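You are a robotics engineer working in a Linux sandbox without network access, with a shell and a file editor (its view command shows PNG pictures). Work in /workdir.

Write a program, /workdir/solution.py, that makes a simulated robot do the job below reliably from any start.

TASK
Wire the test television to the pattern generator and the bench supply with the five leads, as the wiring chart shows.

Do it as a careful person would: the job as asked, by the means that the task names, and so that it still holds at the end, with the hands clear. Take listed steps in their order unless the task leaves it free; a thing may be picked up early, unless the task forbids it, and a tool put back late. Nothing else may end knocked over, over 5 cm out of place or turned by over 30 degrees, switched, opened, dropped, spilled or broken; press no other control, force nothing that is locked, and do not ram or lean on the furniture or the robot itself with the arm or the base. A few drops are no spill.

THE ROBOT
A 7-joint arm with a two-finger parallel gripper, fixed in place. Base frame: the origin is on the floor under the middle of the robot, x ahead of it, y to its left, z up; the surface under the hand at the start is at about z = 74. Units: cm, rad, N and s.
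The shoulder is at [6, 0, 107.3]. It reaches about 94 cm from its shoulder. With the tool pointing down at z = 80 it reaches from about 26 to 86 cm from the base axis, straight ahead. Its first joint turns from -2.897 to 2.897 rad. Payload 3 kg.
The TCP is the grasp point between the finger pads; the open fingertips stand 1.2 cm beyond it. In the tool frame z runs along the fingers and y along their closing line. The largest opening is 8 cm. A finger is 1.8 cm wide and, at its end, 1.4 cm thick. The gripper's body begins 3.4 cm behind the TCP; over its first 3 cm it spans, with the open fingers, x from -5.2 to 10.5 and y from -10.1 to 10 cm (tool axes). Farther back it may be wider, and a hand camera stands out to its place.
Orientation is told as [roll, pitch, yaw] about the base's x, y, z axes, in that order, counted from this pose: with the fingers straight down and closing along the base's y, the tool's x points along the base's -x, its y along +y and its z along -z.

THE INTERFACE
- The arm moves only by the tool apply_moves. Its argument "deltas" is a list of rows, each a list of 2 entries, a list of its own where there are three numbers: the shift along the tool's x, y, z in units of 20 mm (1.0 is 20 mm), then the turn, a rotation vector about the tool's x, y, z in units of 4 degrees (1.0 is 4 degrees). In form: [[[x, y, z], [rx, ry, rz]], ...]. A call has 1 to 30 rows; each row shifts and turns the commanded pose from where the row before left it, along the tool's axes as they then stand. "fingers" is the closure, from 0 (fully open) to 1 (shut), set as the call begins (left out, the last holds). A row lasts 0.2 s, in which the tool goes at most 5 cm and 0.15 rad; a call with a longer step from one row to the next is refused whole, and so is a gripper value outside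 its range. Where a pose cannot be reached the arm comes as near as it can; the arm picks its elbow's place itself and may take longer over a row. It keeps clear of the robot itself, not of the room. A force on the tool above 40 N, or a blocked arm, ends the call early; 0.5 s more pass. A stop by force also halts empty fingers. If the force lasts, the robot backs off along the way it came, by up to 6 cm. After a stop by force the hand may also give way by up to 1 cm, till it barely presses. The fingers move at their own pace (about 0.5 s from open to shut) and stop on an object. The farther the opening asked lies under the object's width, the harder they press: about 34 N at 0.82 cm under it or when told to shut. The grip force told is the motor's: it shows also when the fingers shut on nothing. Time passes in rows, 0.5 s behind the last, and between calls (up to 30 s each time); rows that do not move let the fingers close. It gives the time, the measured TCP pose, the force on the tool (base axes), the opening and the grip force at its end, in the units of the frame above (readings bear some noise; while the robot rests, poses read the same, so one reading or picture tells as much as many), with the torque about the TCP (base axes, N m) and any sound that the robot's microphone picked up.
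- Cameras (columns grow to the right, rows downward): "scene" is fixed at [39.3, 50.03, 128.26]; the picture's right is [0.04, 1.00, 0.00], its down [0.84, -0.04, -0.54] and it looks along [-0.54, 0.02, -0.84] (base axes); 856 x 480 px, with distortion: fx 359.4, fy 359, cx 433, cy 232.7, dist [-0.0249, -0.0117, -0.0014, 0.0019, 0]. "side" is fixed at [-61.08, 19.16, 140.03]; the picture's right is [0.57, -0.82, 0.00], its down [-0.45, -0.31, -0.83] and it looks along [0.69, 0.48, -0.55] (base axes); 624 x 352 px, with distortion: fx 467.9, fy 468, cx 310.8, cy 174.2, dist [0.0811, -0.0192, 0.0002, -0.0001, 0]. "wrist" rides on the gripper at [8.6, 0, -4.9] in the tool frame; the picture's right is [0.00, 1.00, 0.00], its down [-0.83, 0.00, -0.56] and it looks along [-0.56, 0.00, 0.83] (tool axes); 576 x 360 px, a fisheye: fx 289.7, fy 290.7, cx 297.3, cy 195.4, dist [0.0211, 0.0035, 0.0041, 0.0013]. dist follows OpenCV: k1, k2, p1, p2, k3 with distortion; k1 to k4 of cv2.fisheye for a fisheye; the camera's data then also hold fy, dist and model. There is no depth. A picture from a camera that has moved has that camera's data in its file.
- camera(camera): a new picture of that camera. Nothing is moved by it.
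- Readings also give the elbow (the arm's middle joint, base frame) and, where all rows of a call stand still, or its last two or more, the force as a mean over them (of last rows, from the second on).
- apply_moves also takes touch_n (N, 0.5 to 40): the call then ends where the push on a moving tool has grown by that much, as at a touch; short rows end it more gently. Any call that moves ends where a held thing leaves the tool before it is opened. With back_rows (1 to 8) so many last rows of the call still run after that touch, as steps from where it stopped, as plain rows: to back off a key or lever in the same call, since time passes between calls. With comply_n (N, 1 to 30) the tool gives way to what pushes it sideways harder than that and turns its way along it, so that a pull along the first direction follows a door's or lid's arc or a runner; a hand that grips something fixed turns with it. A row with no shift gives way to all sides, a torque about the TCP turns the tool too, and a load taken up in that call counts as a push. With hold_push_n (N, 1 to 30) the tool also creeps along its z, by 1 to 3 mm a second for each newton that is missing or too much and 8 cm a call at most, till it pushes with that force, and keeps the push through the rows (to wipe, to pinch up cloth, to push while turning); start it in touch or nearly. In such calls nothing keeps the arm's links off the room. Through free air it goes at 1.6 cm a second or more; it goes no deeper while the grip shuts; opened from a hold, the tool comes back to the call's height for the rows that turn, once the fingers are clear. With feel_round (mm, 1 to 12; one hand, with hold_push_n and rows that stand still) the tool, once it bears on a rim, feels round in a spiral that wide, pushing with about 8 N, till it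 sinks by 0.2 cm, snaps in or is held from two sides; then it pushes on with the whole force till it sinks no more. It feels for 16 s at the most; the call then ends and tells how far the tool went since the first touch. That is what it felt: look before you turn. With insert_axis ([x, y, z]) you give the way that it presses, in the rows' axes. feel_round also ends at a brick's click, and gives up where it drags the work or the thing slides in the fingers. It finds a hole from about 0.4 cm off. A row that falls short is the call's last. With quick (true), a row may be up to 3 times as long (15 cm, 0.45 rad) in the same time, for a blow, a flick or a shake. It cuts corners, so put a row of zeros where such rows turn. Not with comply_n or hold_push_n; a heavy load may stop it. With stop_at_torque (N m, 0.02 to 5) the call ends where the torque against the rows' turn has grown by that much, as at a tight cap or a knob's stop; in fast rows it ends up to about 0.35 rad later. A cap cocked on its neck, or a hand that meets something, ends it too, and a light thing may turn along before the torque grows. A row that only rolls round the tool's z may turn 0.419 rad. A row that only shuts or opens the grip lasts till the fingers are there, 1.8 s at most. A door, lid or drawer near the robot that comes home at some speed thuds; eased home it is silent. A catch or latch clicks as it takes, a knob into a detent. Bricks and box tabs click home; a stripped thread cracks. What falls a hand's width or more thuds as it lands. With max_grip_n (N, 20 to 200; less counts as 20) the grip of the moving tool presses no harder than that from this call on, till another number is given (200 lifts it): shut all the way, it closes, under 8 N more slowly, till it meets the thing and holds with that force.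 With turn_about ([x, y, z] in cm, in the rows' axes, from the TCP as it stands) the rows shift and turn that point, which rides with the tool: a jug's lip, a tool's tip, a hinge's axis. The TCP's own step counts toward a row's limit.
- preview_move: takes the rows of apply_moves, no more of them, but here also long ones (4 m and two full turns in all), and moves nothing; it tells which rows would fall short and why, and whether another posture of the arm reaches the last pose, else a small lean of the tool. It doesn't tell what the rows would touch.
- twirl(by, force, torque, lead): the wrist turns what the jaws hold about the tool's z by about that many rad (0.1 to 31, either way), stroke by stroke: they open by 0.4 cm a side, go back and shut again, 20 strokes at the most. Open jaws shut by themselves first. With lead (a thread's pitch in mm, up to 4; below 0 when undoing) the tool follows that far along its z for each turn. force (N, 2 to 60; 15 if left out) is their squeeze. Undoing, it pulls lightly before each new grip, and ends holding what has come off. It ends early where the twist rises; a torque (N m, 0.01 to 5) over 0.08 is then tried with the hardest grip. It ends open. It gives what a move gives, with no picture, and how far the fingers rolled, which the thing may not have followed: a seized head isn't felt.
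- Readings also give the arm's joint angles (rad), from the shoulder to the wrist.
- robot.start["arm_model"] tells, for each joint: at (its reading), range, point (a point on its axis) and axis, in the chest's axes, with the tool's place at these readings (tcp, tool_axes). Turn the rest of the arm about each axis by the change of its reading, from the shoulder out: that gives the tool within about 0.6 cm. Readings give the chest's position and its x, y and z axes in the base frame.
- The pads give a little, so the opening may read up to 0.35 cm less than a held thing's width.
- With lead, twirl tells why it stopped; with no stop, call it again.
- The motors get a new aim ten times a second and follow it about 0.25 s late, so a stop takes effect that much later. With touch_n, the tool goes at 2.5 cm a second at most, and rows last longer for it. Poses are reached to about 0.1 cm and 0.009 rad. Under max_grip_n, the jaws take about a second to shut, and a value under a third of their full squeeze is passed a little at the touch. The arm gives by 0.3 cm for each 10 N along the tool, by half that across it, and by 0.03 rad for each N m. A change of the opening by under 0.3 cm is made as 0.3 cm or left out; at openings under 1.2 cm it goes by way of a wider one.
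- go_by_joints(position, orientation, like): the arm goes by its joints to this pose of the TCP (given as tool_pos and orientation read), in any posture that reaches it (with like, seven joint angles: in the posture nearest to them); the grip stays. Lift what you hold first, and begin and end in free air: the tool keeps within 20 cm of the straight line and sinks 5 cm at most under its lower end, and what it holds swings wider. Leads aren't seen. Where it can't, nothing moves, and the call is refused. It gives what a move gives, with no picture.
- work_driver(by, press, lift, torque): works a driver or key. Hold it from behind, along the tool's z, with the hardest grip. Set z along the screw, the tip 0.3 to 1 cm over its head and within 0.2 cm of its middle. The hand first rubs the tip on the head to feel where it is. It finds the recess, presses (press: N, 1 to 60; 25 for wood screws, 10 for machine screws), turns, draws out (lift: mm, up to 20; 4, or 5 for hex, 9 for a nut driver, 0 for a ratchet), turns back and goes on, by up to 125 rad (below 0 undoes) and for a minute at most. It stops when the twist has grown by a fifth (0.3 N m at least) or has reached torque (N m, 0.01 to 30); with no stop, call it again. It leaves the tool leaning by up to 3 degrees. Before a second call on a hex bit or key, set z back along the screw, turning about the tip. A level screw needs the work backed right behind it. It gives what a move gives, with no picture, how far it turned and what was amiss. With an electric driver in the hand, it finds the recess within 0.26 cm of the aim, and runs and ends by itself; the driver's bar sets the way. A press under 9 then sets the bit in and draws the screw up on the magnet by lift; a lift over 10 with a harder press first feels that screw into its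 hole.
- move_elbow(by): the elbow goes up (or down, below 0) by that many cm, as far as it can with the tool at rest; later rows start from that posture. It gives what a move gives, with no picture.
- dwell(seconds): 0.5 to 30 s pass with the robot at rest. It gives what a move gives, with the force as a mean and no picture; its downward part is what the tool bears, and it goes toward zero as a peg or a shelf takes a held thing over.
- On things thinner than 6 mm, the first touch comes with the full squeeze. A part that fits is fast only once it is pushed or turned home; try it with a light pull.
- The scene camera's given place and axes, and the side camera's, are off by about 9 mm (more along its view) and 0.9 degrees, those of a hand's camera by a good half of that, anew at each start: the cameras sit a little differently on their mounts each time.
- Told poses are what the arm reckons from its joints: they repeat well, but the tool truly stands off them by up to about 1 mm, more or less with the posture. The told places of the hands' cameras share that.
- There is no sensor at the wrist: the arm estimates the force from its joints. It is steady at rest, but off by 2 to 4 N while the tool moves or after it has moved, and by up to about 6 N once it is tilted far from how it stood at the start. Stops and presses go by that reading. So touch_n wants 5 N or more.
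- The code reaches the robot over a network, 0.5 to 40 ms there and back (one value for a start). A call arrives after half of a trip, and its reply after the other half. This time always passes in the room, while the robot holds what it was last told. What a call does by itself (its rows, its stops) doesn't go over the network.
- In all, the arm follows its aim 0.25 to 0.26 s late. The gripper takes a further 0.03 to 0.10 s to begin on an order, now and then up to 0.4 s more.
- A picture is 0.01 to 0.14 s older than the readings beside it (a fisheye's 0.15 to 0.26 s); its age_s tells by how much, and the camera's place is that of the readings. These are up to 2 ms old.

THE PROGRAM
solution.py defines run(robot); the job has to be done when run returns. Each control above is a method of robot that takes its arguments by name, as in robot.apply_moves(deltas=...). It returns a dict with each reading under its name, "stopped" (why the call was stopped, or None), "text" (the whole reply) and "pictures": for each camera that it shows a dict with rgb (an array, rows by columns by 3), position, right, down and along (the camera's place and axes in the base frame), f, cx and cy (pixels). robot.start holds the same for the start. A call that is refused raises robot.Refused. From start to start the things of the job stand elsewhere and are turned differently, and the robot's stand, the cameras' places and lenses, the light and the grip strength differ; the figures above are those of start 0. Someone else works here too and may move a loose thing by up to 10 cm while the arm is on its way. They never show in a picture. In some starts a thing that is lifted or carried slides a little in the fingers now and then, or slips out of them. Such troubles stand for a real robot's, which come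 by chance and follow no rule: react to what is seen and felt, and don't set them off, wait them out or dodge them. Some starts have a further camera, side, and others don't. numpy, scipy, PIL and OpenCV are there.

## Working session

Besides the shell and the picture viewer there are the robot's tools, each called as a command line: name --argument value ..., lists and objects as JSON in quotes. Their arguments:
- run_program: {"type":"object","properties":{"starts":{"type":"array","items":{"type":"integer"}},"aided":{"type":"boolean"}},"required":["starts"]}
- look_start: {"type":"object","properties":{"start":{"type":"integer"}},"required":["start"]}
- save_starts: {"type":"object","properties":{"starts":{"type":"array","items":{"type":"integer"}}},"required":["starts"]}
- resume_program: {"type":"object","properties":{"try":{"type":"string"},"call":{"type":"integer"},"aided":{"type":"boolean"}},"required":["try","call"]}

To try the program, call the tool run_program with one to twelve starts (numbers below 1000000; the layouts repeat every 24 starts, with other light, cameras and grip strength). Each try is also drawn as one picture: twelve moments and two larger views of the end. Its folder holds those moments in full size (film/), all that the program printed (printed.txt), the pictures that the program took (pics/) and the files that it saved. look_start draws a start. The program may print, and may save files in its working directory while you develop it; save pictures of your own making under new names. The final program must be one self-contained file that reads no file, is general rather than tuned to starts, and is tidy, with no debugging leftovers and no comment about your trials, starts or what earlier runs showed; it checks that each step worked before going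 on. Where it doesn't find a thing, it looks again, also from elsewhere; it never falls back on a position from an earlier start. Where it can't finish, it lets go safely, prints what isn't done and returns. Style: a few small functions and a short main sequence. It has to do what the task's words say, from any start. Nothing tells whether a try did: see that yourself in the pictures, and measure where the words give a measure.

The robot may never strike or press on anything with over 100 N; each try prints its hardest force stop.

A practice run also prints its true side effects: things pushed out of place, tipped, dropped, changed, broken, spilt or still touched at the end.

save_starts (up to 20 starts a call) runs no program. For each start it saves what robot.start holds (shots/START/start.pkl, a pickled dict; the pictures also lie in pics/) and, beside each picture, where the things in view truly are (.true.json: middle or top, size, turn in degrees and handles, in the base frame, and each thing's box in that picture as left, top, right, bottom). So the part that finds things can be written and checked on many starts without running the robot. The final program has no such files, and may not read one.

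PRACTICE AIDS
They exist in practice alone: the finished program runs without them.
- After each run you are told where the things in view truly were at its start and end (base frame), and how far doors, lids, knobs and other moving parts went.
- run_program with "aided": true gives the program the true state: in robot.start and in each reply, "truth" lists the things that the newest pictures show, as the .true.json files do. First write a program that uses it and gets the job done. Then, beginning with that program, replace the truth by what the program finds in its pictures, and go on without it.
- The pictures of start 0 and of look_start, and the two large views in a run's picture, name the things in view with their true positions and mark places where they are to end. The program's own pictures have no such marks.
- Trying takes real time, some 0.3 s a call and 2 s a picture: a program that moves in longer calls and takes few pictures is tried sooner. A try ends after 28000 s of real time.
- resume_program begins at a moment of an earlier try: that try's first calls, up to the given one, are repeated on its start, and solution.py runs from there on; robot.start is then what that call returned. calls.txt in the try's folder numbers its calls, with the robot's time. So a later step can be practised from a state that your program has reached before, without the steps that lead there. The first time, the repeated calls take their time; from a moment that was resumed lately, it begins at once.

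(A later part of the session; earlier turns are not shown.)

run_program --starts '[2400,2401,2402,2403,2404,2405,2406,2407,2408,2409,2410,2411]'

```text
start 2400: the program ran to its end; ended at 698 s after 392 calls; force stops 0; side effects: none; picture: runs/067_start2400/film.png
truly, at the start (base frame, cm): blue power lead middle [5.8, 61.7, 74.3]; blue power plug middle [-19.6, 63.2, 74.6], turned 87.0 degrees; blue power plug middle [31.3, 60.5, 74.6], turned -93.0 degrees; black digital lead middle [6.8, 68.3, 74.3]; black digital plug middle [-18.6, 67.3, 74.6], turned 92.0 degrees; black digital plug middle [32.3, 69.3, 74.6], turned -88.0 degrees; yellow video lead middle [12.4, 51.9, 74.3]; yellow video plug middle [-13.3, 51.8, 74.6], turned 89.0 degrees; yellow video plug middle [38.0, 51.9, 74.6], turned -90.0 degrees; white audio lead middle [17.4, 65.4, 74.3]; white audio plug middle [-8.3, 66.0, 74.6], turned 89.0 degrees; white audio plug middle [43.1, 65.0, 74.6], turned -91.0 degrees; red audio lead middle [12.8, 51.4, 74.4]; red audio plug middle [-12.4, 56.8, 74.6], turned 83.0 degrees; red audio plug middle [37.8, 45.4, 74.6], turned -103.0 degrees
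truly, at the end (base frame, cm): blue power lead middle [1.0, 61.0, 76.4]; blue power plug middle [-14.3, 71.7, 78.5], turned 0.0 degrees; blue power plug middle [16.4, 71.7, 78.5], turned 0.0 degrees; black digital lead middle [9.7, 60.8, 76.4]; black digital plug middle [-6.9, 71.6, 78.6], turned 0.0 degrees; black digital plug middle [23.9, 71.6, 78.5], turned 1.0 degrees; yellow video lead middle [12.7, 60.3, 75.9]; yellow video plug middle [0.5, 71.9, 78.5], turned 0.0 degrees; yellow video plug middle [27.5, 71.9, 78.5], turned 0.0 degrees; white audio lead middle [18.6, 60.5, 75.9]; white audio plug middle [4.2, 71.9, 78.5], turned 0.0 degrees; white audio plug middle [31.2, 71.9, 78.5], turned 0.0 degrees; red audio lead middle [21.2, 60.1, 76.0]; red audio plug middle [7.9, 71.9, 78.5], turned 0.0 degrees; red audio plug middle [34.9, 71.9, 78.5], turned 0.0 degrees

start 2401: the program ran to its end; ended at 709 s after 390 calls; force stops 0; side effects: none; picture: runs/067_start2401/film.png
truly, at the start (base frame, cm): blue power lead middle [51.6, 37.3, 74.3]; blue power plug middle [32.6, 54.2, 74.6], turned 48.0 degrees; blue power plug middle [70.7, 20.5, 74.6], turned -132.0 degrees; black digital lead middle [66.6, 37.2, 74.3]; black digital plug middle [50.1, 56.3, 74.6], turned 41.0 degrees; black digital plug middle [82.7, 17.7, 74.6], turned -140.0 degrees; yellow video lead middle [44.4, 25.7, 74.3]; yellow video plug middle [31.9, 46.4, 74.6], turned 38.0 degrees; yellow video plug middle [62.3, 8.7, 74.6], turned -135.0 degrees; white audio lead middle [69.9, 34.4, 74.3]; white audio plug middle [49.9, 50.1, 74.6], turned 46.0 degrees; white audio plug middle [89.6, 18.3, 74.6], turned -128.0 degrees; red audio lead middle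 [47.5, 30.5, 74.4]; red audio plug middle [26.6, 45.0, 74.6], turned 49.0 degrees; red audio plug middle [68.1, 15.7, 74.6], turned -125.0 degrees
truly, at the end (base frame, cm): blue power lead middle [51.3, 42.1, 76.0]; blue power plug middle [47.6, 60.8, 78.5], turned -44.0 degrees; blue power plug middle [69.4, 39.1, 78.5], turned -45.0 degrees; black digital lead middle [56.6, 36.7, 76.0]; black digital plug middle [52.8, 55.5, 78.5], turned -45.0 degrees; black digital plug middle [74.5, 33.8, 78.6], turned -45.0 degrees; yellow video lead middle [59.2, 32.7, 76.1]; yellow video plug middle [58.3, 50.5, 78.5], turned -45.0 degrees; yellow video plug middle [77.4, 31.4, 78.5], turned -45.0 degrees; white audio lead middle [62.9, 29.9, 75.8]; white audio plug middle [60.9, 47.9, 78.5], turned -45.0 degrees; white audio plug middle [80.0, 28.8, 78.5], turned -45.0 degrees; red audio lead middle [64.2, 28.1, 76.1]; red audio plug middle [63.5, 45.2, 78.5], turned -45.0 degrees; red audio plug middle [82.6, 26.2, 78.5], turned -45.0 degrees

start 2402: the program ran to its end; ended at 760 s after 438 calls; force stops 0; side effects: none; picture: runs/067_start2402/film.png
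truly, at the start (base frame, cm): blue power lead middle [51.9, 39.8, 74.3]; blue power plug middle [33.2, 57.1, 74.6], turned 47.0 degrees; blue power plug middle [70.7, 22.6, 74.6], turned -133.0 degrees; black digital lead middle [60.6, 41.9, 74.3]; black digital plug middle [42.6, 59.8, 74.6], turned 45.0 degrees; black digital plug middle [78.7, 24.0, 74.6], turned -135.0 degrees; yellow video lead middle [42.3, 38.1, 74.4]; yellow video plug middle [22.5, 54.1, 74.6], turned 58.0 degrees; yellow video plug middle [58.7, 18.7, 74.6], turned -138.0 degrees; white audio lead middle [64.7, 33.2, 74.3]; white audio plug middle [47.1, 52.0, 74.6], turned 43.0 degrees; white audio plug middle [82.4, 14.6, 74.6], turned -137.0 degrees; red audio lead middle [47.4, 31.0, 74.3]; red audio plug middle [40.6, 53.7, 74.6], turned -12.0 degrees; red audio plug middle [63.7, 11.7, 74.6], turned -137.0 degrees; white spacer middle [25.9, 58.5, 74.6], turned 135.0 degrees
truly, at the end (base frame, cm): blue power lead middle [51.0, 42.3, 75.9]; blue power plug middle [47.6, 60.8, 78.5], turned -45.0 degrees; blue power plug middle [69.3, 39.1, 78.5], turned -45.0 degrees; black digital lead middle [57.5, 36.1, 76.1]; black digital plug middle [52.9, 55.5, 78.6], turned -44.0 degrees; black digital plug middle [74.6, 33.8, 78.5], turned -45.0 degrees; yellow video lead middle [59.2, 32.7, 76.0]; yellow video plug middle [58.3, 50.5, 78.5], turned -45.0 degrees; yellow video plug middle [77.4, 31.4, 78.5], turned -45.0 degrees; white audio lead middle [62.4, 30.7, 75.8]; white audio plug middle [60.9, 47.9, 78.5], turned -45.0 degrees; white audio plug middle [80.0, 28.8, 78.5], turned -45.0 degrees; red audio lead middle [64.2, 28.2, 76.0]; red audio plug middle [63.5, 45.3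, 78.5], turned -45.0 degrees; red audio plug middle [82.6, 26.2, 78.5], turned -45.0 degrees

start 2403: the program ran to its end; ended at 618 s after 361 calls; force stops 0; side effects: none; picture: runs/067_start2403/film.png
truly, at the start (base frame, cm): blue power lead middle [52.2, 38.7, 74.3]; blue power plug middle [33.1, 55.0, 74.6], turned 43.0 degrees; blue power plug middle [71.2, 22.1, 74.6], turned -137.0 degrees; black digital lead middle [65.2, 39.8, 74.3]; black digital plug middle [47.1, 57.6, 74.6], turned 45.0 degrees; black digital plug middle [83.3, 21.9, 74.6], turned -135.0 degrees; yellow video lead middle [40.0, 34.5, 74.3]; yellow video plug middle [22.8, 53.6, 74.6], turned 42.0 degrees; yellow video plug middle [57.1, 15.3, 74.6], turned -138.0 degrees; white audio lead middle [62.8, 34.4, 74.3]; white audio plug middle [44.7, 52.6, 74.6], turned 45.0 degrees; white audio plug middle [81.1, 16.3, 74.6], turned -135.0 degrees; red audio lead middle [51.8, 39.8, 74.4]; red audio plug middle [36.0, 60.0, 74.6], turned 45.0 degrees; red audio plug middle [66.4, 18.8, 74.6], turned -140.0 degrees
truly, at the end (base frame, cm): blue power lead middle [53.0, 41.5, 75.8]; blue power plug middle [47.6, 60.8, 78.5], turned -45.0 degrees; blue power plug middle [69.4, 39.1, 78.5], turned -45.0 degrees; black digital lead middle [57.0, 37.3, 75.8]; black digital plug middle [52.9, 55.5, 78.5], turned -45.0 degrees; black digital plug middle [74.6, 33.8, 78.5], turned -45.0 degrees; yellow video lead middle [59.9, 31.9, 76.1]; yellow video plug middle [58.3, 50.5, 78.5], turned -45.0 degrees; yellow video plug middle [77.4, 31.4, 78.5], turned -45.0 degrees; white audio lead middle [61.5, 31.1, 76.0]; white audio plug middle [60.9,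 47.9, 78.5], turned -45.0 degrees; white audio plug middle [80.0, 28.8, 78.5], turned -45.0 degrees; red audio lead middle [63.4, 31.5, 76.5]; red audio plug middle [63.5, 45.3, 78.5], turned -45.0 degrees; red audio plug middle [82.6, 26.2, 78.5], turned 134.0 degrees

start 2404: the program ran to its end; ended at 589 s after 343 calls; force stops 0; side effects: none; picture: runs/067_start2404/film.png
truly, at the start (base frame, cm): blue power lead middle [11.2, 60.4, 74.3]; blue power plug middle [-14.3, 60.5, 74.7], turned 90.0 degrees; blue power plug middle [36.7, 60.8, 74.7], turned -90.0 degrees; black digital lead middle [6.7, 65.5, 74.3]; black digital plug middle [-18.1, 66.6, 74.6], turned 98.0 degrees; black digital plug middle [30.3, 69.2, 74.6], turned -61.0 degrees; yellow video lead middle [4.1, 51.0, 74.3]; yellow video plug middle [-20.9, 55.7, 74.6], turned 88.0 degrees; yellow video plug middle [29.3, 46.6, 74.6], turned -101.0 degrees; white audio lead middle [18.7, 60.2, 74.6]; white audio plug middle [-4.9, 63.9, 74.7], turned -126.0 degrees; white audio plug middle [43.3, 64.8, 74.6], turned 97.0 degrees; red audio lead middle [5.9, 54.4, 74.4]; red audio plug middle [-19.4, 51.1, 74.6], turned 94.0 degrees; red audio plug middle [31.2, 56.6, 74.6], turned -84.0 degrees
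truly, at the end (base frame, cm): blue power lead middle [1.5, 60.9, 75.9]; blue power plug middle [-14.3, 71.7, 78.4], turned 0.0 degrees; blue power plug middle [16.4, 71.7, 78.5], turned 0.0 degrees; black digital lead middle [8.4, 60.8, 75.9]; black digital plug middle [-6.8, 71.6, 78.5], turned 0.0 degrees; black digital plug middle [23.8, 71.6, 78.5], turned -1.0 degrees; yellow video lead middle [13.6, 59.9, 76.2]; yellow video plug middle [0.5, 71.9, 78.5], turned 0.0 degrees; yellow video plug middle [27.5, 71.9, 78.5], turned -1.0 degrees; white audio lead middle [18.0, 60.2, 76.4]; white audio plug middle [4.2, 71.9, 78.5], turned -180.0 degrees; white audio plug middle [31.2, 71.9, 78.5], turned 180.0 degrees; red audio lead middle [19.6, 60.6, 76.1]; red audio plug middle [7.9, 71.9, 78.5], turned 0.0 degrees; red audio plug middle [34.9, 71.9, 78.5], turned 0.0 degrees

start 2405: the program ran to its end; ended at 639 s after 367 calls; force stops 0; side effects: none; picture: runs/067_start2405/film.png
truly, at the start (base frame, cm): blue power lead middle [60.5, -16.2, 74.3]; blue power plug middle [60.4, 9.3, 74.6], turned 0.0 degrees; blue power plug middle [60.8, -41.7, 74.6], turned -180.0 degrees; black digital lead middle [68.3, -14.3, 74.3]; black digital plug middle [69.1, 11.1, 74.6], turned -1.0 degrees; black digital plug middle [66.0, -39.7, 74.7], turned 169.0 degrees; yellow video lead middle [50.1, -7.3, 74.3]; yellow video plug middle [49.4, 18.4, 74.6], turned 1.0 degrees; yellow video plug middle [50.8, -33.0, 74.6], turned -179.0 degrees; white audio lead middle [66.0, -24.2, 74.3]; white audio plug middle [63.8, 1.3, 74.6], turned -1.0 degrees; white audio plug middle [71.9, -49.2, 74.6], turned -169.0 degrees; red audio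 lead middle [55.6, -15.3, 74.3]; red audio plug middle [57.1, 10.4, 74.6], turned -3.0 degrees; red audio plug middle [54.3, -40.9, 74.6], turned 177.0 degrees
truly, at the end (base frame, cm): blue power lead middle [60.9, -6.5, 76.4]; blue power plug middle [71.7, 9.4, 78.5], turned -90.0 degrees; blue power plug middle [71.7, -21.4, 78.5], turned 91.0 degrees; black digital lead middle [61.2, -15.0, 76.0]; black digital plug middle [71.6, 1.9, 78.5], turned -89.0 degrees; black digital plug middle [71.7, -28.8, 78.5], turned -90.0 degrees; yellow video lead middle [60.1, -18.4, 75.8]; yellow video plug middle [71.9, -5.5, 78.5], turned -90.0 degrees; yellow video plug middle [71.9, -32.5, 78.5], turned -90.0 degrees; white audio lead middle [61.4, -20.6, 75.9]; white audio plug middle [71.9, -9.2, 78.5], turned 90.0 degrees; white audio plug middle [71.9, -36.2, 78.5], turned 90.0 degrees; red audio lead middle [60.4, -25.2, 76.0]; red audio plug middle [71.9, -12.9, 78.5], turned -90.0 degrees; red audio plug middle [71.9, -39.9, 78.5], turned -90.0 degrees

start 2406: the program ran to its end; ended at 670 s after 395 calls; force stops 0; side effects: none; picture: runs/067_start2406/film.png
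truly, at the start (base frame, cm): blue power lead middle [52.3, 36.5, 74.3]; blue power plug middle [34.7, 54.9, 74.6], turned 44.0 degrees; blue power plug middle [70.1, 18.3, 74.6], turned -136.0 degrees; black digital lead middle [60.3, 40.7, 74.3]; black digital plug middle [41.1, 57.2, 74.6], turned 46.0 degrees; black digital plug middle [79.0, 23.5, 74.6], turned -137.0 degrees; yellow video lead middle [41.4, 32.3, 74.3]; yellow video plug middle [23.0, 50.2, 74.6], turned 46.0 degrees; yellow video plug middle [59.9, 14.4, 74.6], turned -134.0 degrees; white audio lead middle [64.5, 34.0, 74.3]; white audio plug middle [49.3, 53.6, 74.7], turned 19.0 degrees; white audio plug middle [82.4, 15.8, 74.6], turned -140.0 degrees; red audio lead middle [53.0, 26.8, 74.3]; red audio plug middle [32.6, 42.4, 74.6], turned 53.0 degrees; red audio plug middle [73.6, 11.4, 74.6], turned -127.0 degrees
truly, at the end (base frame, cm): blue power lead middle [52.4, 41.2, 76.3]; blue power plug middle [47.6, 60.8, 78.5], turned -45.0 degrees; blue power plug middle [69.3, 39.1, 78.5], turned -45.0 degrees; black digital lead middle [56.2, 36.9, 76.0]; black digital plug middle [52.8, 55.5, 78.5], turned -45.0 degrees; black digital plug middle [74.6, 33.8, 78.5], turned -45.0 degrees; yellow video lead middle [59.3, 33.5, 76.3]; yellow video plug middle [58.3, 50.5, 78.5], turned -45.0 degrees; yellow video plug middle [77.4, 31.4, 78.5], turned -45.0 degrees; white audio lead middle [61.6, 30.9, 76.0]; white audio plug middle [60.9, 47.9, 78.5], turned -45.0 degrees; white audio plug middle [80.0, 28.8, 78.5], turned -45.0 degrees; red audio lead middle [64.2, 28.1, 76.2]; red audio plug middle [63.5, 45.3, 78.5], turned -45.0 degrees; red audio plug middle [82.6, 26.2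, 78.5], turned -45.0 degrees

start 2407: the program ran to its end; ended at 753 s after 409 calls; force stops 0; side effects: none; picture: runs/067_start2407/film.png
truly, at the start (base frame, cm): blue power lead middle [57.4, -7.6, 74.3]; blue power plug middle [57.1, 17.9, 74.6], turned 1.0 degrees; blue power plug middle [57.8, -33.0, 74.6], turned -179.0 degrees; black digital lead middle [68.8, -17.7, 74.3]; black digital plug middle [69.9, 7.7, 74.6], turned -3.0 degrees; black digital plug middle [67.7, -43.2, 74.6], turned 177.0 degrees; yellow video lead middle [50.0, -13.7, 74.3]; yellow video plug middle [51.8, 11.9, 74.6], turned -4.0 degrees; yellow video plug middle [48.2, -39.3, 74.6], turned 176.0 degrees; white audio lead middle [64.2, -18.2, 74.3]; white audio plug middle [64.3, 7.5, 74.6], turned 0.0 degrees; white audio plug middle [64.3, -43.9, 74.6], turned 180.0 degrees; red audio lead middle [56.3, -19.9, 74.5]; red audio plug middle [44.1, 1.3, 74.7], turned 57.0 degrees; red audio plug middle [59.9, -44.9, 74.6], turned -176.0 degrees
truly, at the end (base frame, cm): blue power lead middle [62.1, -8.4, 75.8]; blue power plug middle [71.7, 9.3, 78.5], turned -89.0 degrees; blue power plug middle [71.7, -21.4, 78.5], turned -90.0 degrees; black digital lead middle [62.1, -13.7, 75.9]; black digital plug middle [71.6, 1.9, 78.5], turned -91.0 degrees; black digital plug middle [71.6, -28.8, 78.5], turned -89.0 degrees; yellow video lead middle [64.9, -24.0, 79.5]; yellow video plug middle [71.9, -5.5, 78.5], turned -90.0 degrees; yellow video plug middle [71.9, -32.5, 78.5], turned -89.0 degrees; white audio lead middle [61.2, -23.9, 75.8]; white audio plug middle [71.9, -9.2, 78.5], turned -90.0 degrees; white audio plug middle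 [71.9, -36.2, 78.5], turned -90.0 degrees; red audio lead middle [62.1, -23.0, 76.5]; red audio plug middle [71.9, -12.9, 78.5], turned -91.0 degrees; red audio plug middle [71.9, -39.9, 78.5], turned -91.0 degrees

start 2408: the program ran to its end; ended at 695 s after 403 calls; force stops 0; side effects: none; picture: runs/067_start2408/film.png
truly, at the start (base frame, cm): blue power lead middle [59.5, -0.5, 74.3]; blue power plug middle [61.1, 24.9, 74.6], turned -3.0 degrees; blue power plug middle [58.1, -25.9, 74.6], turned 177.0 degrees; black digital lead middle [65.6, -7.2, 74.3]; black digital plug middle [64.1, 17.9, 74.6], turned -6.0 degrees; black digital plug middle [67.6, -32.4, 74.6], turned -175.0 degrees; yellow video lead middle [50.4, 5.5, 74.3]; yellow video plug middle [51.2, 31.1, 74.6], turned -2.0 degrees; yellow video plug middle [49.7, -20.2, 74.7], turned 178.0 degrees; white audio lead middle [65.8, 3.0, 74.4]; white audio plug middle [68.2, 28.0, 74.6], turned 5.0 degrees; white audio plug middle [64.7, -21.3, 74.6], turned -160.0 degrees; red audio lead middle [50.9, -4.3, 74.3]; red audio plug middle [55.0, 21.1, 74.6], turned -9.0 degrees; red audio plug middle [47.2, -29.7, 74.6], turned 172.0 degrees
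truly, at the end (base frame, cm): blue power lead middle [61.4, 3.4, 76.4]; blue power plug middle [71.7, 19.3, 78.5], turned -90.0 degrees; blue power plug middle [71.7, -11.4, 78.5], turned -89.0 degrees; black digital lead middle [61.5, -5.0, 75.6]; black digital plug middle [71.6, 11.9, 78.5], turned -90.0 degrees; black digital plug middle [71.6, -18.8, 78.5], turned -90.0 degrees; yellow video lead middle [60.4, -8.0, 75.9]; yellow video plug middle [71.9, 4.5, 78.5], turned -90.0 degrees; yellow video plug middle [71.9, -22.5, 78.5], turned -90.0 degrees; white audio lead middle [62.9, -10.7, 75.9]; white audio plug middle [71.9, 0.8, 78.5], turned -90.0 degrees; white audio plug middle [71.9, -26.2, 78.5], turned -91.0 degrees; red audio lead middle [60.7, -14.5, 75.9]; red audio plug middle [71.9, -2.9, 78.5], turned -90.0 degrees; red audio plug middle [71.9, -29.9, 78.5], turned -90.0 degrees

start 2409: the program ran to its end; ended at 636 s after 372 calls; force stops 0; side effects: none; picture: runs/067_start2409/film.png
truly, at the start (base frame, cm): blue power lead middle [59.9, -17.9, 74.3]; blue power plug middle [60.5, 7.5, 74.6], turned -1.0 degrees; blue power plug middle [59.6, -43.4, 74.6], turned 179.0 degrees; black digital lead middle [67.0, -15.2, 74.3]; black digital plug middle [64.9, 10.1, 74.6], turned 4.0 degrees; black digital plug middle [68.8, -40.7, 74.6], turned -176.0 degrees; yellow video lead middle [49.2, -7.7, 74.3]; yellow video plug middle [51.8, 17.9, 74.6], turned -6.0 degrees; yellow video plug middle [46.4, -33.2, 74.6], turned 174.0 degrees; white audio lead middle [65.6, -25.7, 74.3]; white audio plug middle [63.9, 0.0, 74.6], turned 5.0 degrees; white audio plug middle [67.9, -51.3, 74.6], turned -176.0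 degrees; red audio lead middle [53.6, -15.6, 74.3]; red audio plug middle [53.8, 10.1, 74.6], turned 0.0 degrees; red audio plug middle [53.7, -41.3, 74.6], turned 180.0 degrees; white spacer middle [54.7, 23.1, 74.6], turned 90.0 degrees
truly, at the end (base frame, cm): blue power lead middle [61.2, -7.0, 76.1]; blue power plug middle [71.7, 9.4, 78.5], turned -90.0 degrees; blue power plug middle [71.7, -21.4, 78.5], turned -90.0 degrees; black digital lead middle [61.0, -14.7, 76.0]; black digital plug middle [71.6, 1.9, 78.5], turned -89.0 degrees; black digital plug middle [71.7, -28.8, 78.5], turned -90.0 degrees; yellow video lead middle [60.2, -18.5, 75.9]; yellow video plug middle [71.9, -5.5, 78.5], turned -90.0 degrees; yellow video plug middle [71.9, -32.5, 78.5], turned -89.0 degrees; white audio lead middle [60.6, -21.2, 75.9]; white audio plug middle [71.9, -9.2, 78.5], turned 90.0 degrees; white audio plug middle [71.9, -36.2, 78.5], turned 90.0 degrees; red audio lead middle [60.4, -25.3, 76.3]; red audio plug middle [71.9, -12.9, 78.5], turned -90.0 degrees; red audio plug middle [71.9, -39.9, 78.5], turned -90.0 degrees

start 2410: the program ran to its end; ended at 837 s after 486 calls; force stops 1, the hardest at 40 N; side effects: none; picture: runs/067_start2410/film.png
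truly, at the start (base frame, cm): blue power lead middle [54.9, 40.2, 74.3]; blue power plug middle [37.3, 58.6, 74.6], turned 44.0 degrees; blue power plug middle [72.7, 22.0, 74.6], turned -136.0 degrees; black digital lead middle [60.5, 45.7, 74.3]; black digital plug middle [42.7, 63.8, 74.6], turned 45.0 degrees; black digital plug middle [78.5, 27.6, 74.6], turned -135.0 degrees; yellow video lead middle [47.5, 35.4, 74.3]; yellow video plug middle [30.1, 54.3, 74.6], turned 42.0 degrees; yellow video plug middle [65.0, 16.5, 74.6], turned -137.0 degrees; white audio lead middle [67.5, 33.0, 74.3]; white audio plug middle [48.6, 50.4, 74.6], turned 48.0 degrees; white audio plug middle [86.7, 15.9, 74.6], turned -132.0 degrees; red audio lead middle [56.1, 31.5, 74.3]; red audio plug middle [41.5, 51.9, 74.6], turned 21.0 degrees; red audio plug middle [74.8, 14.1, 74.6], turned -131.0 degrees
truly, at the end (base frame, cm): blue power lead middle [51.4, 42.0, 75.9]; blue power plug middle [47.6, 60.8, 78.5], turned -45.0 degrees; blue power plug middle [69.3, 39.1, 78.5], turned -45.0 degrees; black digital lead middle [57.7, 36.4, 76.2]; black digital plug middle [52.9, 55.5, 78.5], turned -45.0 degrees; black digital plug middle [74.6, 33.8, 78.5], turned -45.0 degrees; yellow video lead middle [59.0, 32.9, 76.2]; yellow video plug middle [58.3, 50.5, 78.5], turned -45.0 degrees; yellow video plug middle [77.4, 31.4, 78.5], turned -45.0 degrees; white audio lead middle [62.5, 30.1, 75.8]; white audio plug middle [60.9, 47.9, 78.5], turned -45.0 degrees; white audio plug middle [80.0, 28.8, 78.5], turned -45.0 degrees; red audio lead middle [63.3, 30.6, 76.3]; red audio plug middle [63.5, 45.3, 78.5], turned -45.0 degrees; red audio plug middle [82.6, 26.2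, 78.5], turned -45.0 degrees

start 2411: the program ran to its end; ended at 687 s after 384 calls; force stops 0; side effects: none; picture: runs/067_start2411/film.png
truly, at the start (base frame, cm): blue power lead middle [44.7, 45.0, 74.3]; blue power plug middle [27.0, 63.4, 74.6], turned 44.0 degrees; blue power plug middle [62.5, 26.9, 74.6], turned -136.0 degrees; black digital lead middle [52.2, 52.0, 74.3]; black digital plug middle [34.3, 70.1, 74.6], turned 45.0 degrees; black digital plug middle [70.1, 34.0, 74.6], turned -135.0 degrees; yellow video lead middle [35.5, 40.2, 74.3]; yellow video plug middle [19.7, 59.2, 74.6], turned 27.0 degrees; yellow video plug middle [54.0, 23.3, 74.6], turned -144.0 degrees; white audio lead middle [64.1, 44.0, 74.3]; white audio plug middle [45.1, 61.3, 74.6], turned 48.0 degrees; white audio plug middle [82.8, 26.4, 74.6], turned -135.0 degrees; red audio lead middle [40.7, 33.2, 74.4]; red audio plug middle [28.1, 55.4, 74.6], turned 27.0 degrees; red audio plug middle [57.1, 13.7, 74.6], turned -144.0 degrees
truly, at the end (base frame, cm): blue power lead middle [43.9, 49.3, 76.1]; blue power plug middle [40.5, 67.9, 78.5], turned -45.0 degrees; blue power plug middle [62.3, 46.1, 78.6], turned -45.0 degrees; black digital lead middle [49.1, 44.1, 76.1]; black digital plug middle [45.7, 62.6, 78.5], turned -45.0 degrees; black digital plug middle [67.5, 40.9, 78.5], turned -45.0 degrees; yellow video lead middle [52.0, 40.0, 76.0]; yellow video plug middle [51.2, 57.6, 78.5], turned -45.0 degrees; yellow video plug middle [70.3, 38.5, 78.5], turned -45.0 degrees; white audio lead middle [54.8, 37.9, 75.9]; white audio plug middle [53.8, 54.9, 78.5], turned -45.0 degrees; white audio plug middle [72.9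, 35.8, 78.5], turned -45.0 degrees; red audio lead middle [57.2, 34.8, 76.0]; red audio plug middle [56.4, 52.3, 78.5], turned -45.0 degrees; red audio plug middle [75.5, 33.2, 78.5], turned -45.0 degrees
```

View /workdir/runs/067_start2407/film.png

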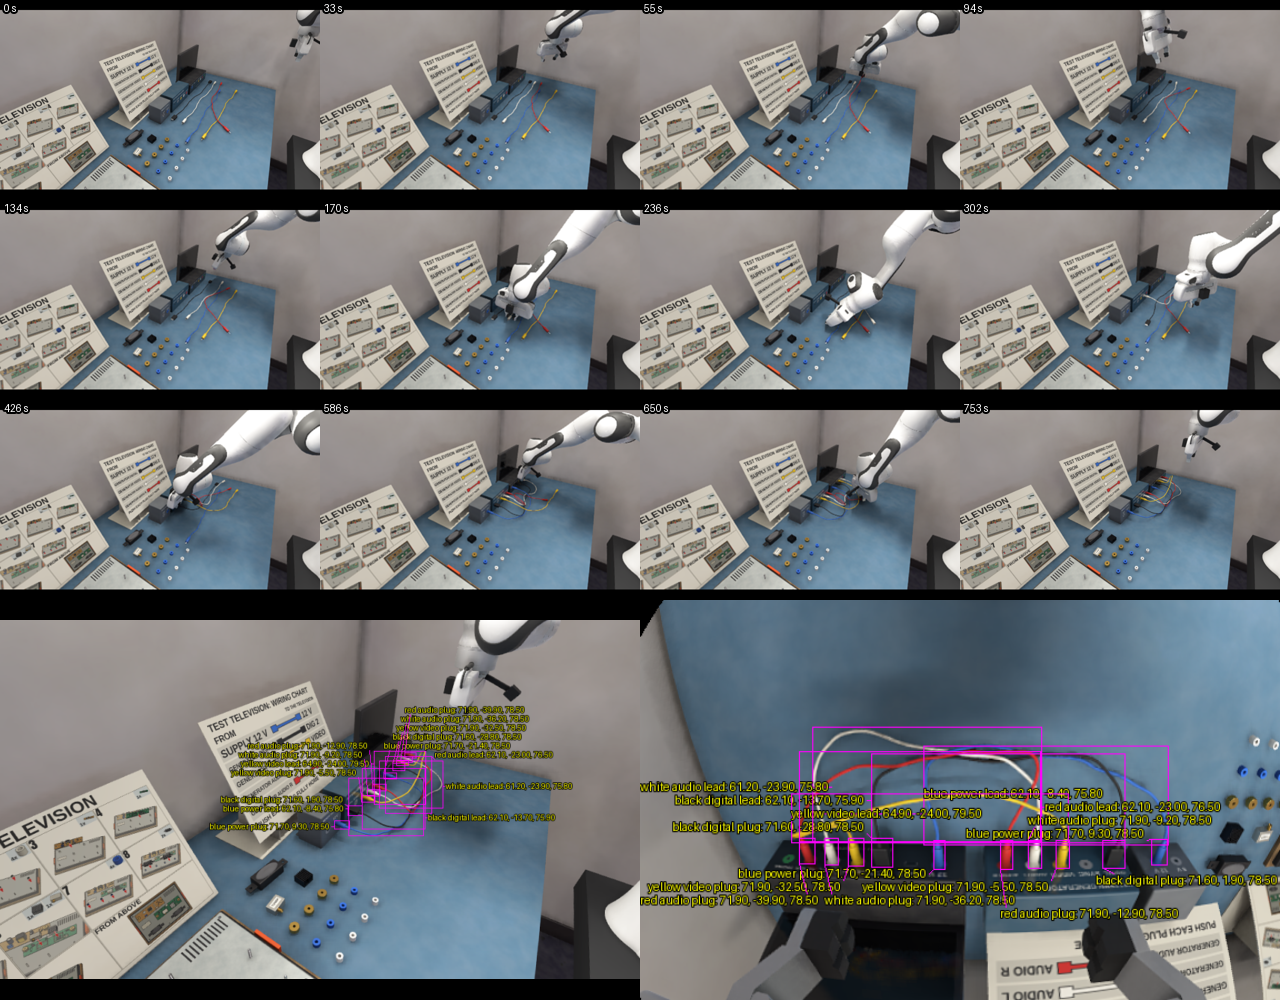

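```bash
cd /workdir; cmp solution.py v/final_066.py && echo same; cat runs/067_*/printed.txt | wc -c; grep -n "^import\|^from\|print(" solution.py; sed -n 272,335p solution.py; sed -n 905,985p solution.py; tail -32 solution.py
```

```text
same
0
7:from collections import namedtuple
9:import cv2
10:import numpy as np
11:from scipy import ndimage
12:from scipy.optimize import least_squares
13:from scipy.spatial.transform import Rotation
1161:        print("Not done: the steps ran out before every plug was seen to be home.")
1171:                print(f"Not done: the {lead} lead is not plugged into the {box}.")
1178:        print("Not done: the sockets were not found, so no lead is plugged in.")
1184:        print("Stopped, as a move was refused:", reason)
    if np.mean(np.abs(fit.fun) < 0.06) < 0.8:
        return None
    return view.project(points[best] + fit.x[0] * left + fit.x[1] * UP)


def spot_ring(view, centre, left, tint):
    """Pixel of the ring near centre that has most of a tint, or None."""
    points = grid(centre, -left, -UP, 10, 7, 0.1)
    colour = view.sample(points) @ np.float32(tint)
    score = (blur(colour, 5) - blur(colour, 16)) * view.sees(points, 12)
    best = np.unravel_index(score.argmax(), score.shape)
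    return view.project(points[best]) if score[best] > 0.15 else None


# The sockets of each box whose rings stand out from the panel, and the tints of the blue, yellow and red ones.
RINGS = {"supply": (0, 1), "generator": (2, 1, 0, -1), "television": (4, 1, 0, -1, -2)}
TINTS = {ring: tint for lead, tint in (("blue", (-1, 0, 1)), ("yellow", (0, 1, -1)), ("red", (1, -1, 0))) for ring in CHART[lead]}


class Bench:
    """The row of panels. A place is a complex number: cm to the left along them, plus 1j per cm in front of them."""

    def __init__(self, origins, yaw):
        self.origins, self.yaw = origins, yaw
        self.ahead, self.left = heading(yaw), heading(yaw + np.pi / 2)
        self.origin = origins["generator"] * [1, 1, 0] + TABLE * UP
        self.wall = self.mouth(("television", 0)).real - 22

    def socket(self, box, number):
        return self.origins[box] + number * PITCH * self.left

    def mouth(self, socket):
        return self.place(self.socket(*socket))

    def spot(self, place, height):
        return (self.origin + np.multiply.outer(np.real(place), self.left)
                - np.multiply.outer(np.imag(place), self.ahead) + np.multiply.outer(height, UP))

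    def place(self, point):
        return (point - self.origin) @ (self.left - 1j * self.ahead)

    def pose(self, place, height, way=FACING, tilt=0.0, roll=0.0):
        """The hand pointing along way, with the fingertips swung forward by tilt."""
        return make_pose(self.spot(place, height), roll, -tilt, self.yaw + np.angle(way / FACING))


def calibrate(views, bench):
    """Fits the places of the boxes and the camera's mount error to the rings seen in several views."""
    def unpack(x):
        for view in views:
            view.mounted(x[:6])
        return Bench(dict(zip(RINGS, x[7:].reshape(3, 3))), x[6])

    def misfit(x):
        fitted = unpack(x)
        pixels = [view.project(fitted.socket(*ring)) - pixel for view, ring, pixel in seen]
        return np.r_[np.ravel(pixels), (x - first) * weights]

    x = first = np.r_[np.zeros(6), bench.yaw, np.ravel([bench.origins[box] for box in RINGS])]
    weights = np.r_[[0.5] * 3, [30] * 3, [0.1] * 10]
    every = [(box, number) for box in RINGS for number in RINGS[box]]
    for find, rings in ((spot_ring, TINTS), (measure_ring, dict.fromkeys(every, 1.2)), (measure_ring, dict.fromkeys(every, 0.6))):
        bench, seen = unpack(x), []
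        for view in views:
        self.arm.shift(max(0, TABLE + height - self.arm.aim[2]) * UP)

    def open(self, gap):
        self.arm.move(fingers=float(np.clip(1 - gap / 8, 0, 1)), rest=2)

    def close_in(self, width):
        """Narrows the fingers in small steps, as at full pace they may wedge a plug against the mat; False if they jam."""
        arm = self.arm
        for gap in np.arange(width + 0.3, arm.gap - 0.3, 0.4)[::-1]:
            steady = arm.move(fingers=1 - gap / 8, rest=1)
            if not steady or arm.reply["force"][2] > 15 or arm.gap > gap + 0.3:
                return False
        return True

    def squeeze(self):
        """Shuts the fingers softly and then firmly, afresh if the grip stays weak; False if they pushed the hand away."""
        arm = self.arm
        arm.move(fingers=1.0, rest=2, max_grip_n=20)
        steady = not arm.reply["stopped"]
        arm.move(fingers=1.0 if steady else 0.7, rest=2, max_grip_n=200)
        if steady and arm.reply["finger_force"] < 24:
            self.open(arm.gap + 0.4)
            steady = arm.move(fingers=1.0, rest=4)
        self.held = arm.gap
        return steady

    def look_from(self, places, height, tilt):
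        self.rise(14)
        views = []
        for place in sorted(places, key=lambda p: abs(p - self.here())):
            if self.arm.twist() > 1.3:
                self.go(-10 + 24j, 32, fingers=0.0)
                self.arm.unwind(self.bench.yaw - 0.2)
            self.go(place, height, tilt=tilt, rest=1, fingers=0.0)
            self.arm.straighten_elbow()
            views.append(self.arm.look())
        return views

    def look_down(self, attempt):
        """Looks down on both halves of the bench, from other places on later attempts."""
        aside = (0, 4 + 3j, -4 + 5j, 6 - 1j, 8j)[attempt % 5]
        views = self.look_from([12 + 12j + aside, -26 + 13j + aside], 34, -0.38)
        self.plan = Plan(self.bench, Mat(self.bench, views), self.empty, self.tried)

    def check_plug(self, plug):
        """Looks at a plug from close by; gives it as it lies now, or None if it is not there."""
        corner = complex(plug.place.real - 8, max(0.4, plug.place.imag - 8))
        near = TopView(self.bench, self.arm.look(), corner, 16 + 16j, plug.height)
        place, way, score = near.fit(plug.lead, *near.fit(plug.lead, plug.place, plug.way)[:2])
        shift = (place - plug.place) / plug.way
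        if score < 0.6 or abs(shift) > 1.5:
            return None
        return plug._replace(place=place, way=way) if abs(shift) > 0.5 and score > 0.9 else plug

    def grasp(self, grip, lead, level=False):
        """Comes down gently on a grip and shuts the fingers; True if they hold something of the right size.

        With level, the plug is first held lightly and pressed flat on the mat, in case its cord tips it up."""
        arm, height = self.arm, grip.height + 0.4 * level
        self.go(grip.place, grip.height + 2, grip.way, grip.tilt, step=GENTLY)
        self.go(grip.place, height, grip.way, grip.tilt, step=0.3, touch_n=6)
        if arm.pose[2] > TABLE + height + 0.3:
            return False
        if self.close_in(WIDTH[lead]):
            if level:
                self.open(WIDTH[lead] - 0.15)
                self.go(grip.place, 1.1, grip.way, grip.tilt, step=0.15, rest=1, touch_n=12)
            least, most = (0.9, 2.4) if grip.opening > 1.5 else (0.1, 0.5)
            if self.squeeze() and least < arm.gap < most:
                return True
        self.open(grip.opening)
        return False

    def take(self, plug, grip, level=False):
        """Closes the fingers on a plug or its cord; gives the plug as last seen, or None if it is not held."""
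        self.go(grip.place, 16, grip.way, grip.tilt, fingers=1 - grip.opening / 8)
        if not self.go(grip.place, CARRY, grip.way, grip.tilt, rest=1):
            return None
        if grip.opening > 1.5:
            seen = self.check_plug(plug)
            if seen is None and self.repeats() % 2 == 0:
        for _ in range(MOST_STEPS):
            if self.all_in():
                if self.inspect():
                    return
            elif not self.do_next_step():
                return
        print("Not done: the steps ran out before every plug was seen to be home.")

    def finish(self):
        """Lays down what is still held, takes the hand clear and tells what is not done."""
        if self.arm.reply["finger_force"] > 10 and self.arm.gap > 0.1:
            self.withdraw(Grip(self.here().real + 22j, CARRY, FACING, GRIP_TILT, 0))
        self.rise(14)
        self.go(-8 + 20j, 30, rest=2, fingers=0.0)
        for lead, sockets in self.empty.items():
            for box, _ in sockets:
                print(f"Not done: the {lead} lead is not plugged into the {box}.")


def run(robot):
    arm = Arm(robot)
    bench = survey(arm)
    if bench is None:
        print("Not done: the sockets were not found, so no lead is plugged in.")
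        return
    job = Job(arm, bench)
    try:
        job.wire()
    except robot.Refused as reason:
        print("Stopped, as a move was refused:", reason)
        arm.aim = arm.pose
    job.finish()
```

```bash
cd /workdir && cmp solution.py v/final_066.py && echo same && python3 -m py_compile solution.py && echo compiles && wc -l solution.py
```

```text
same
compiles
1186 solution.py
```

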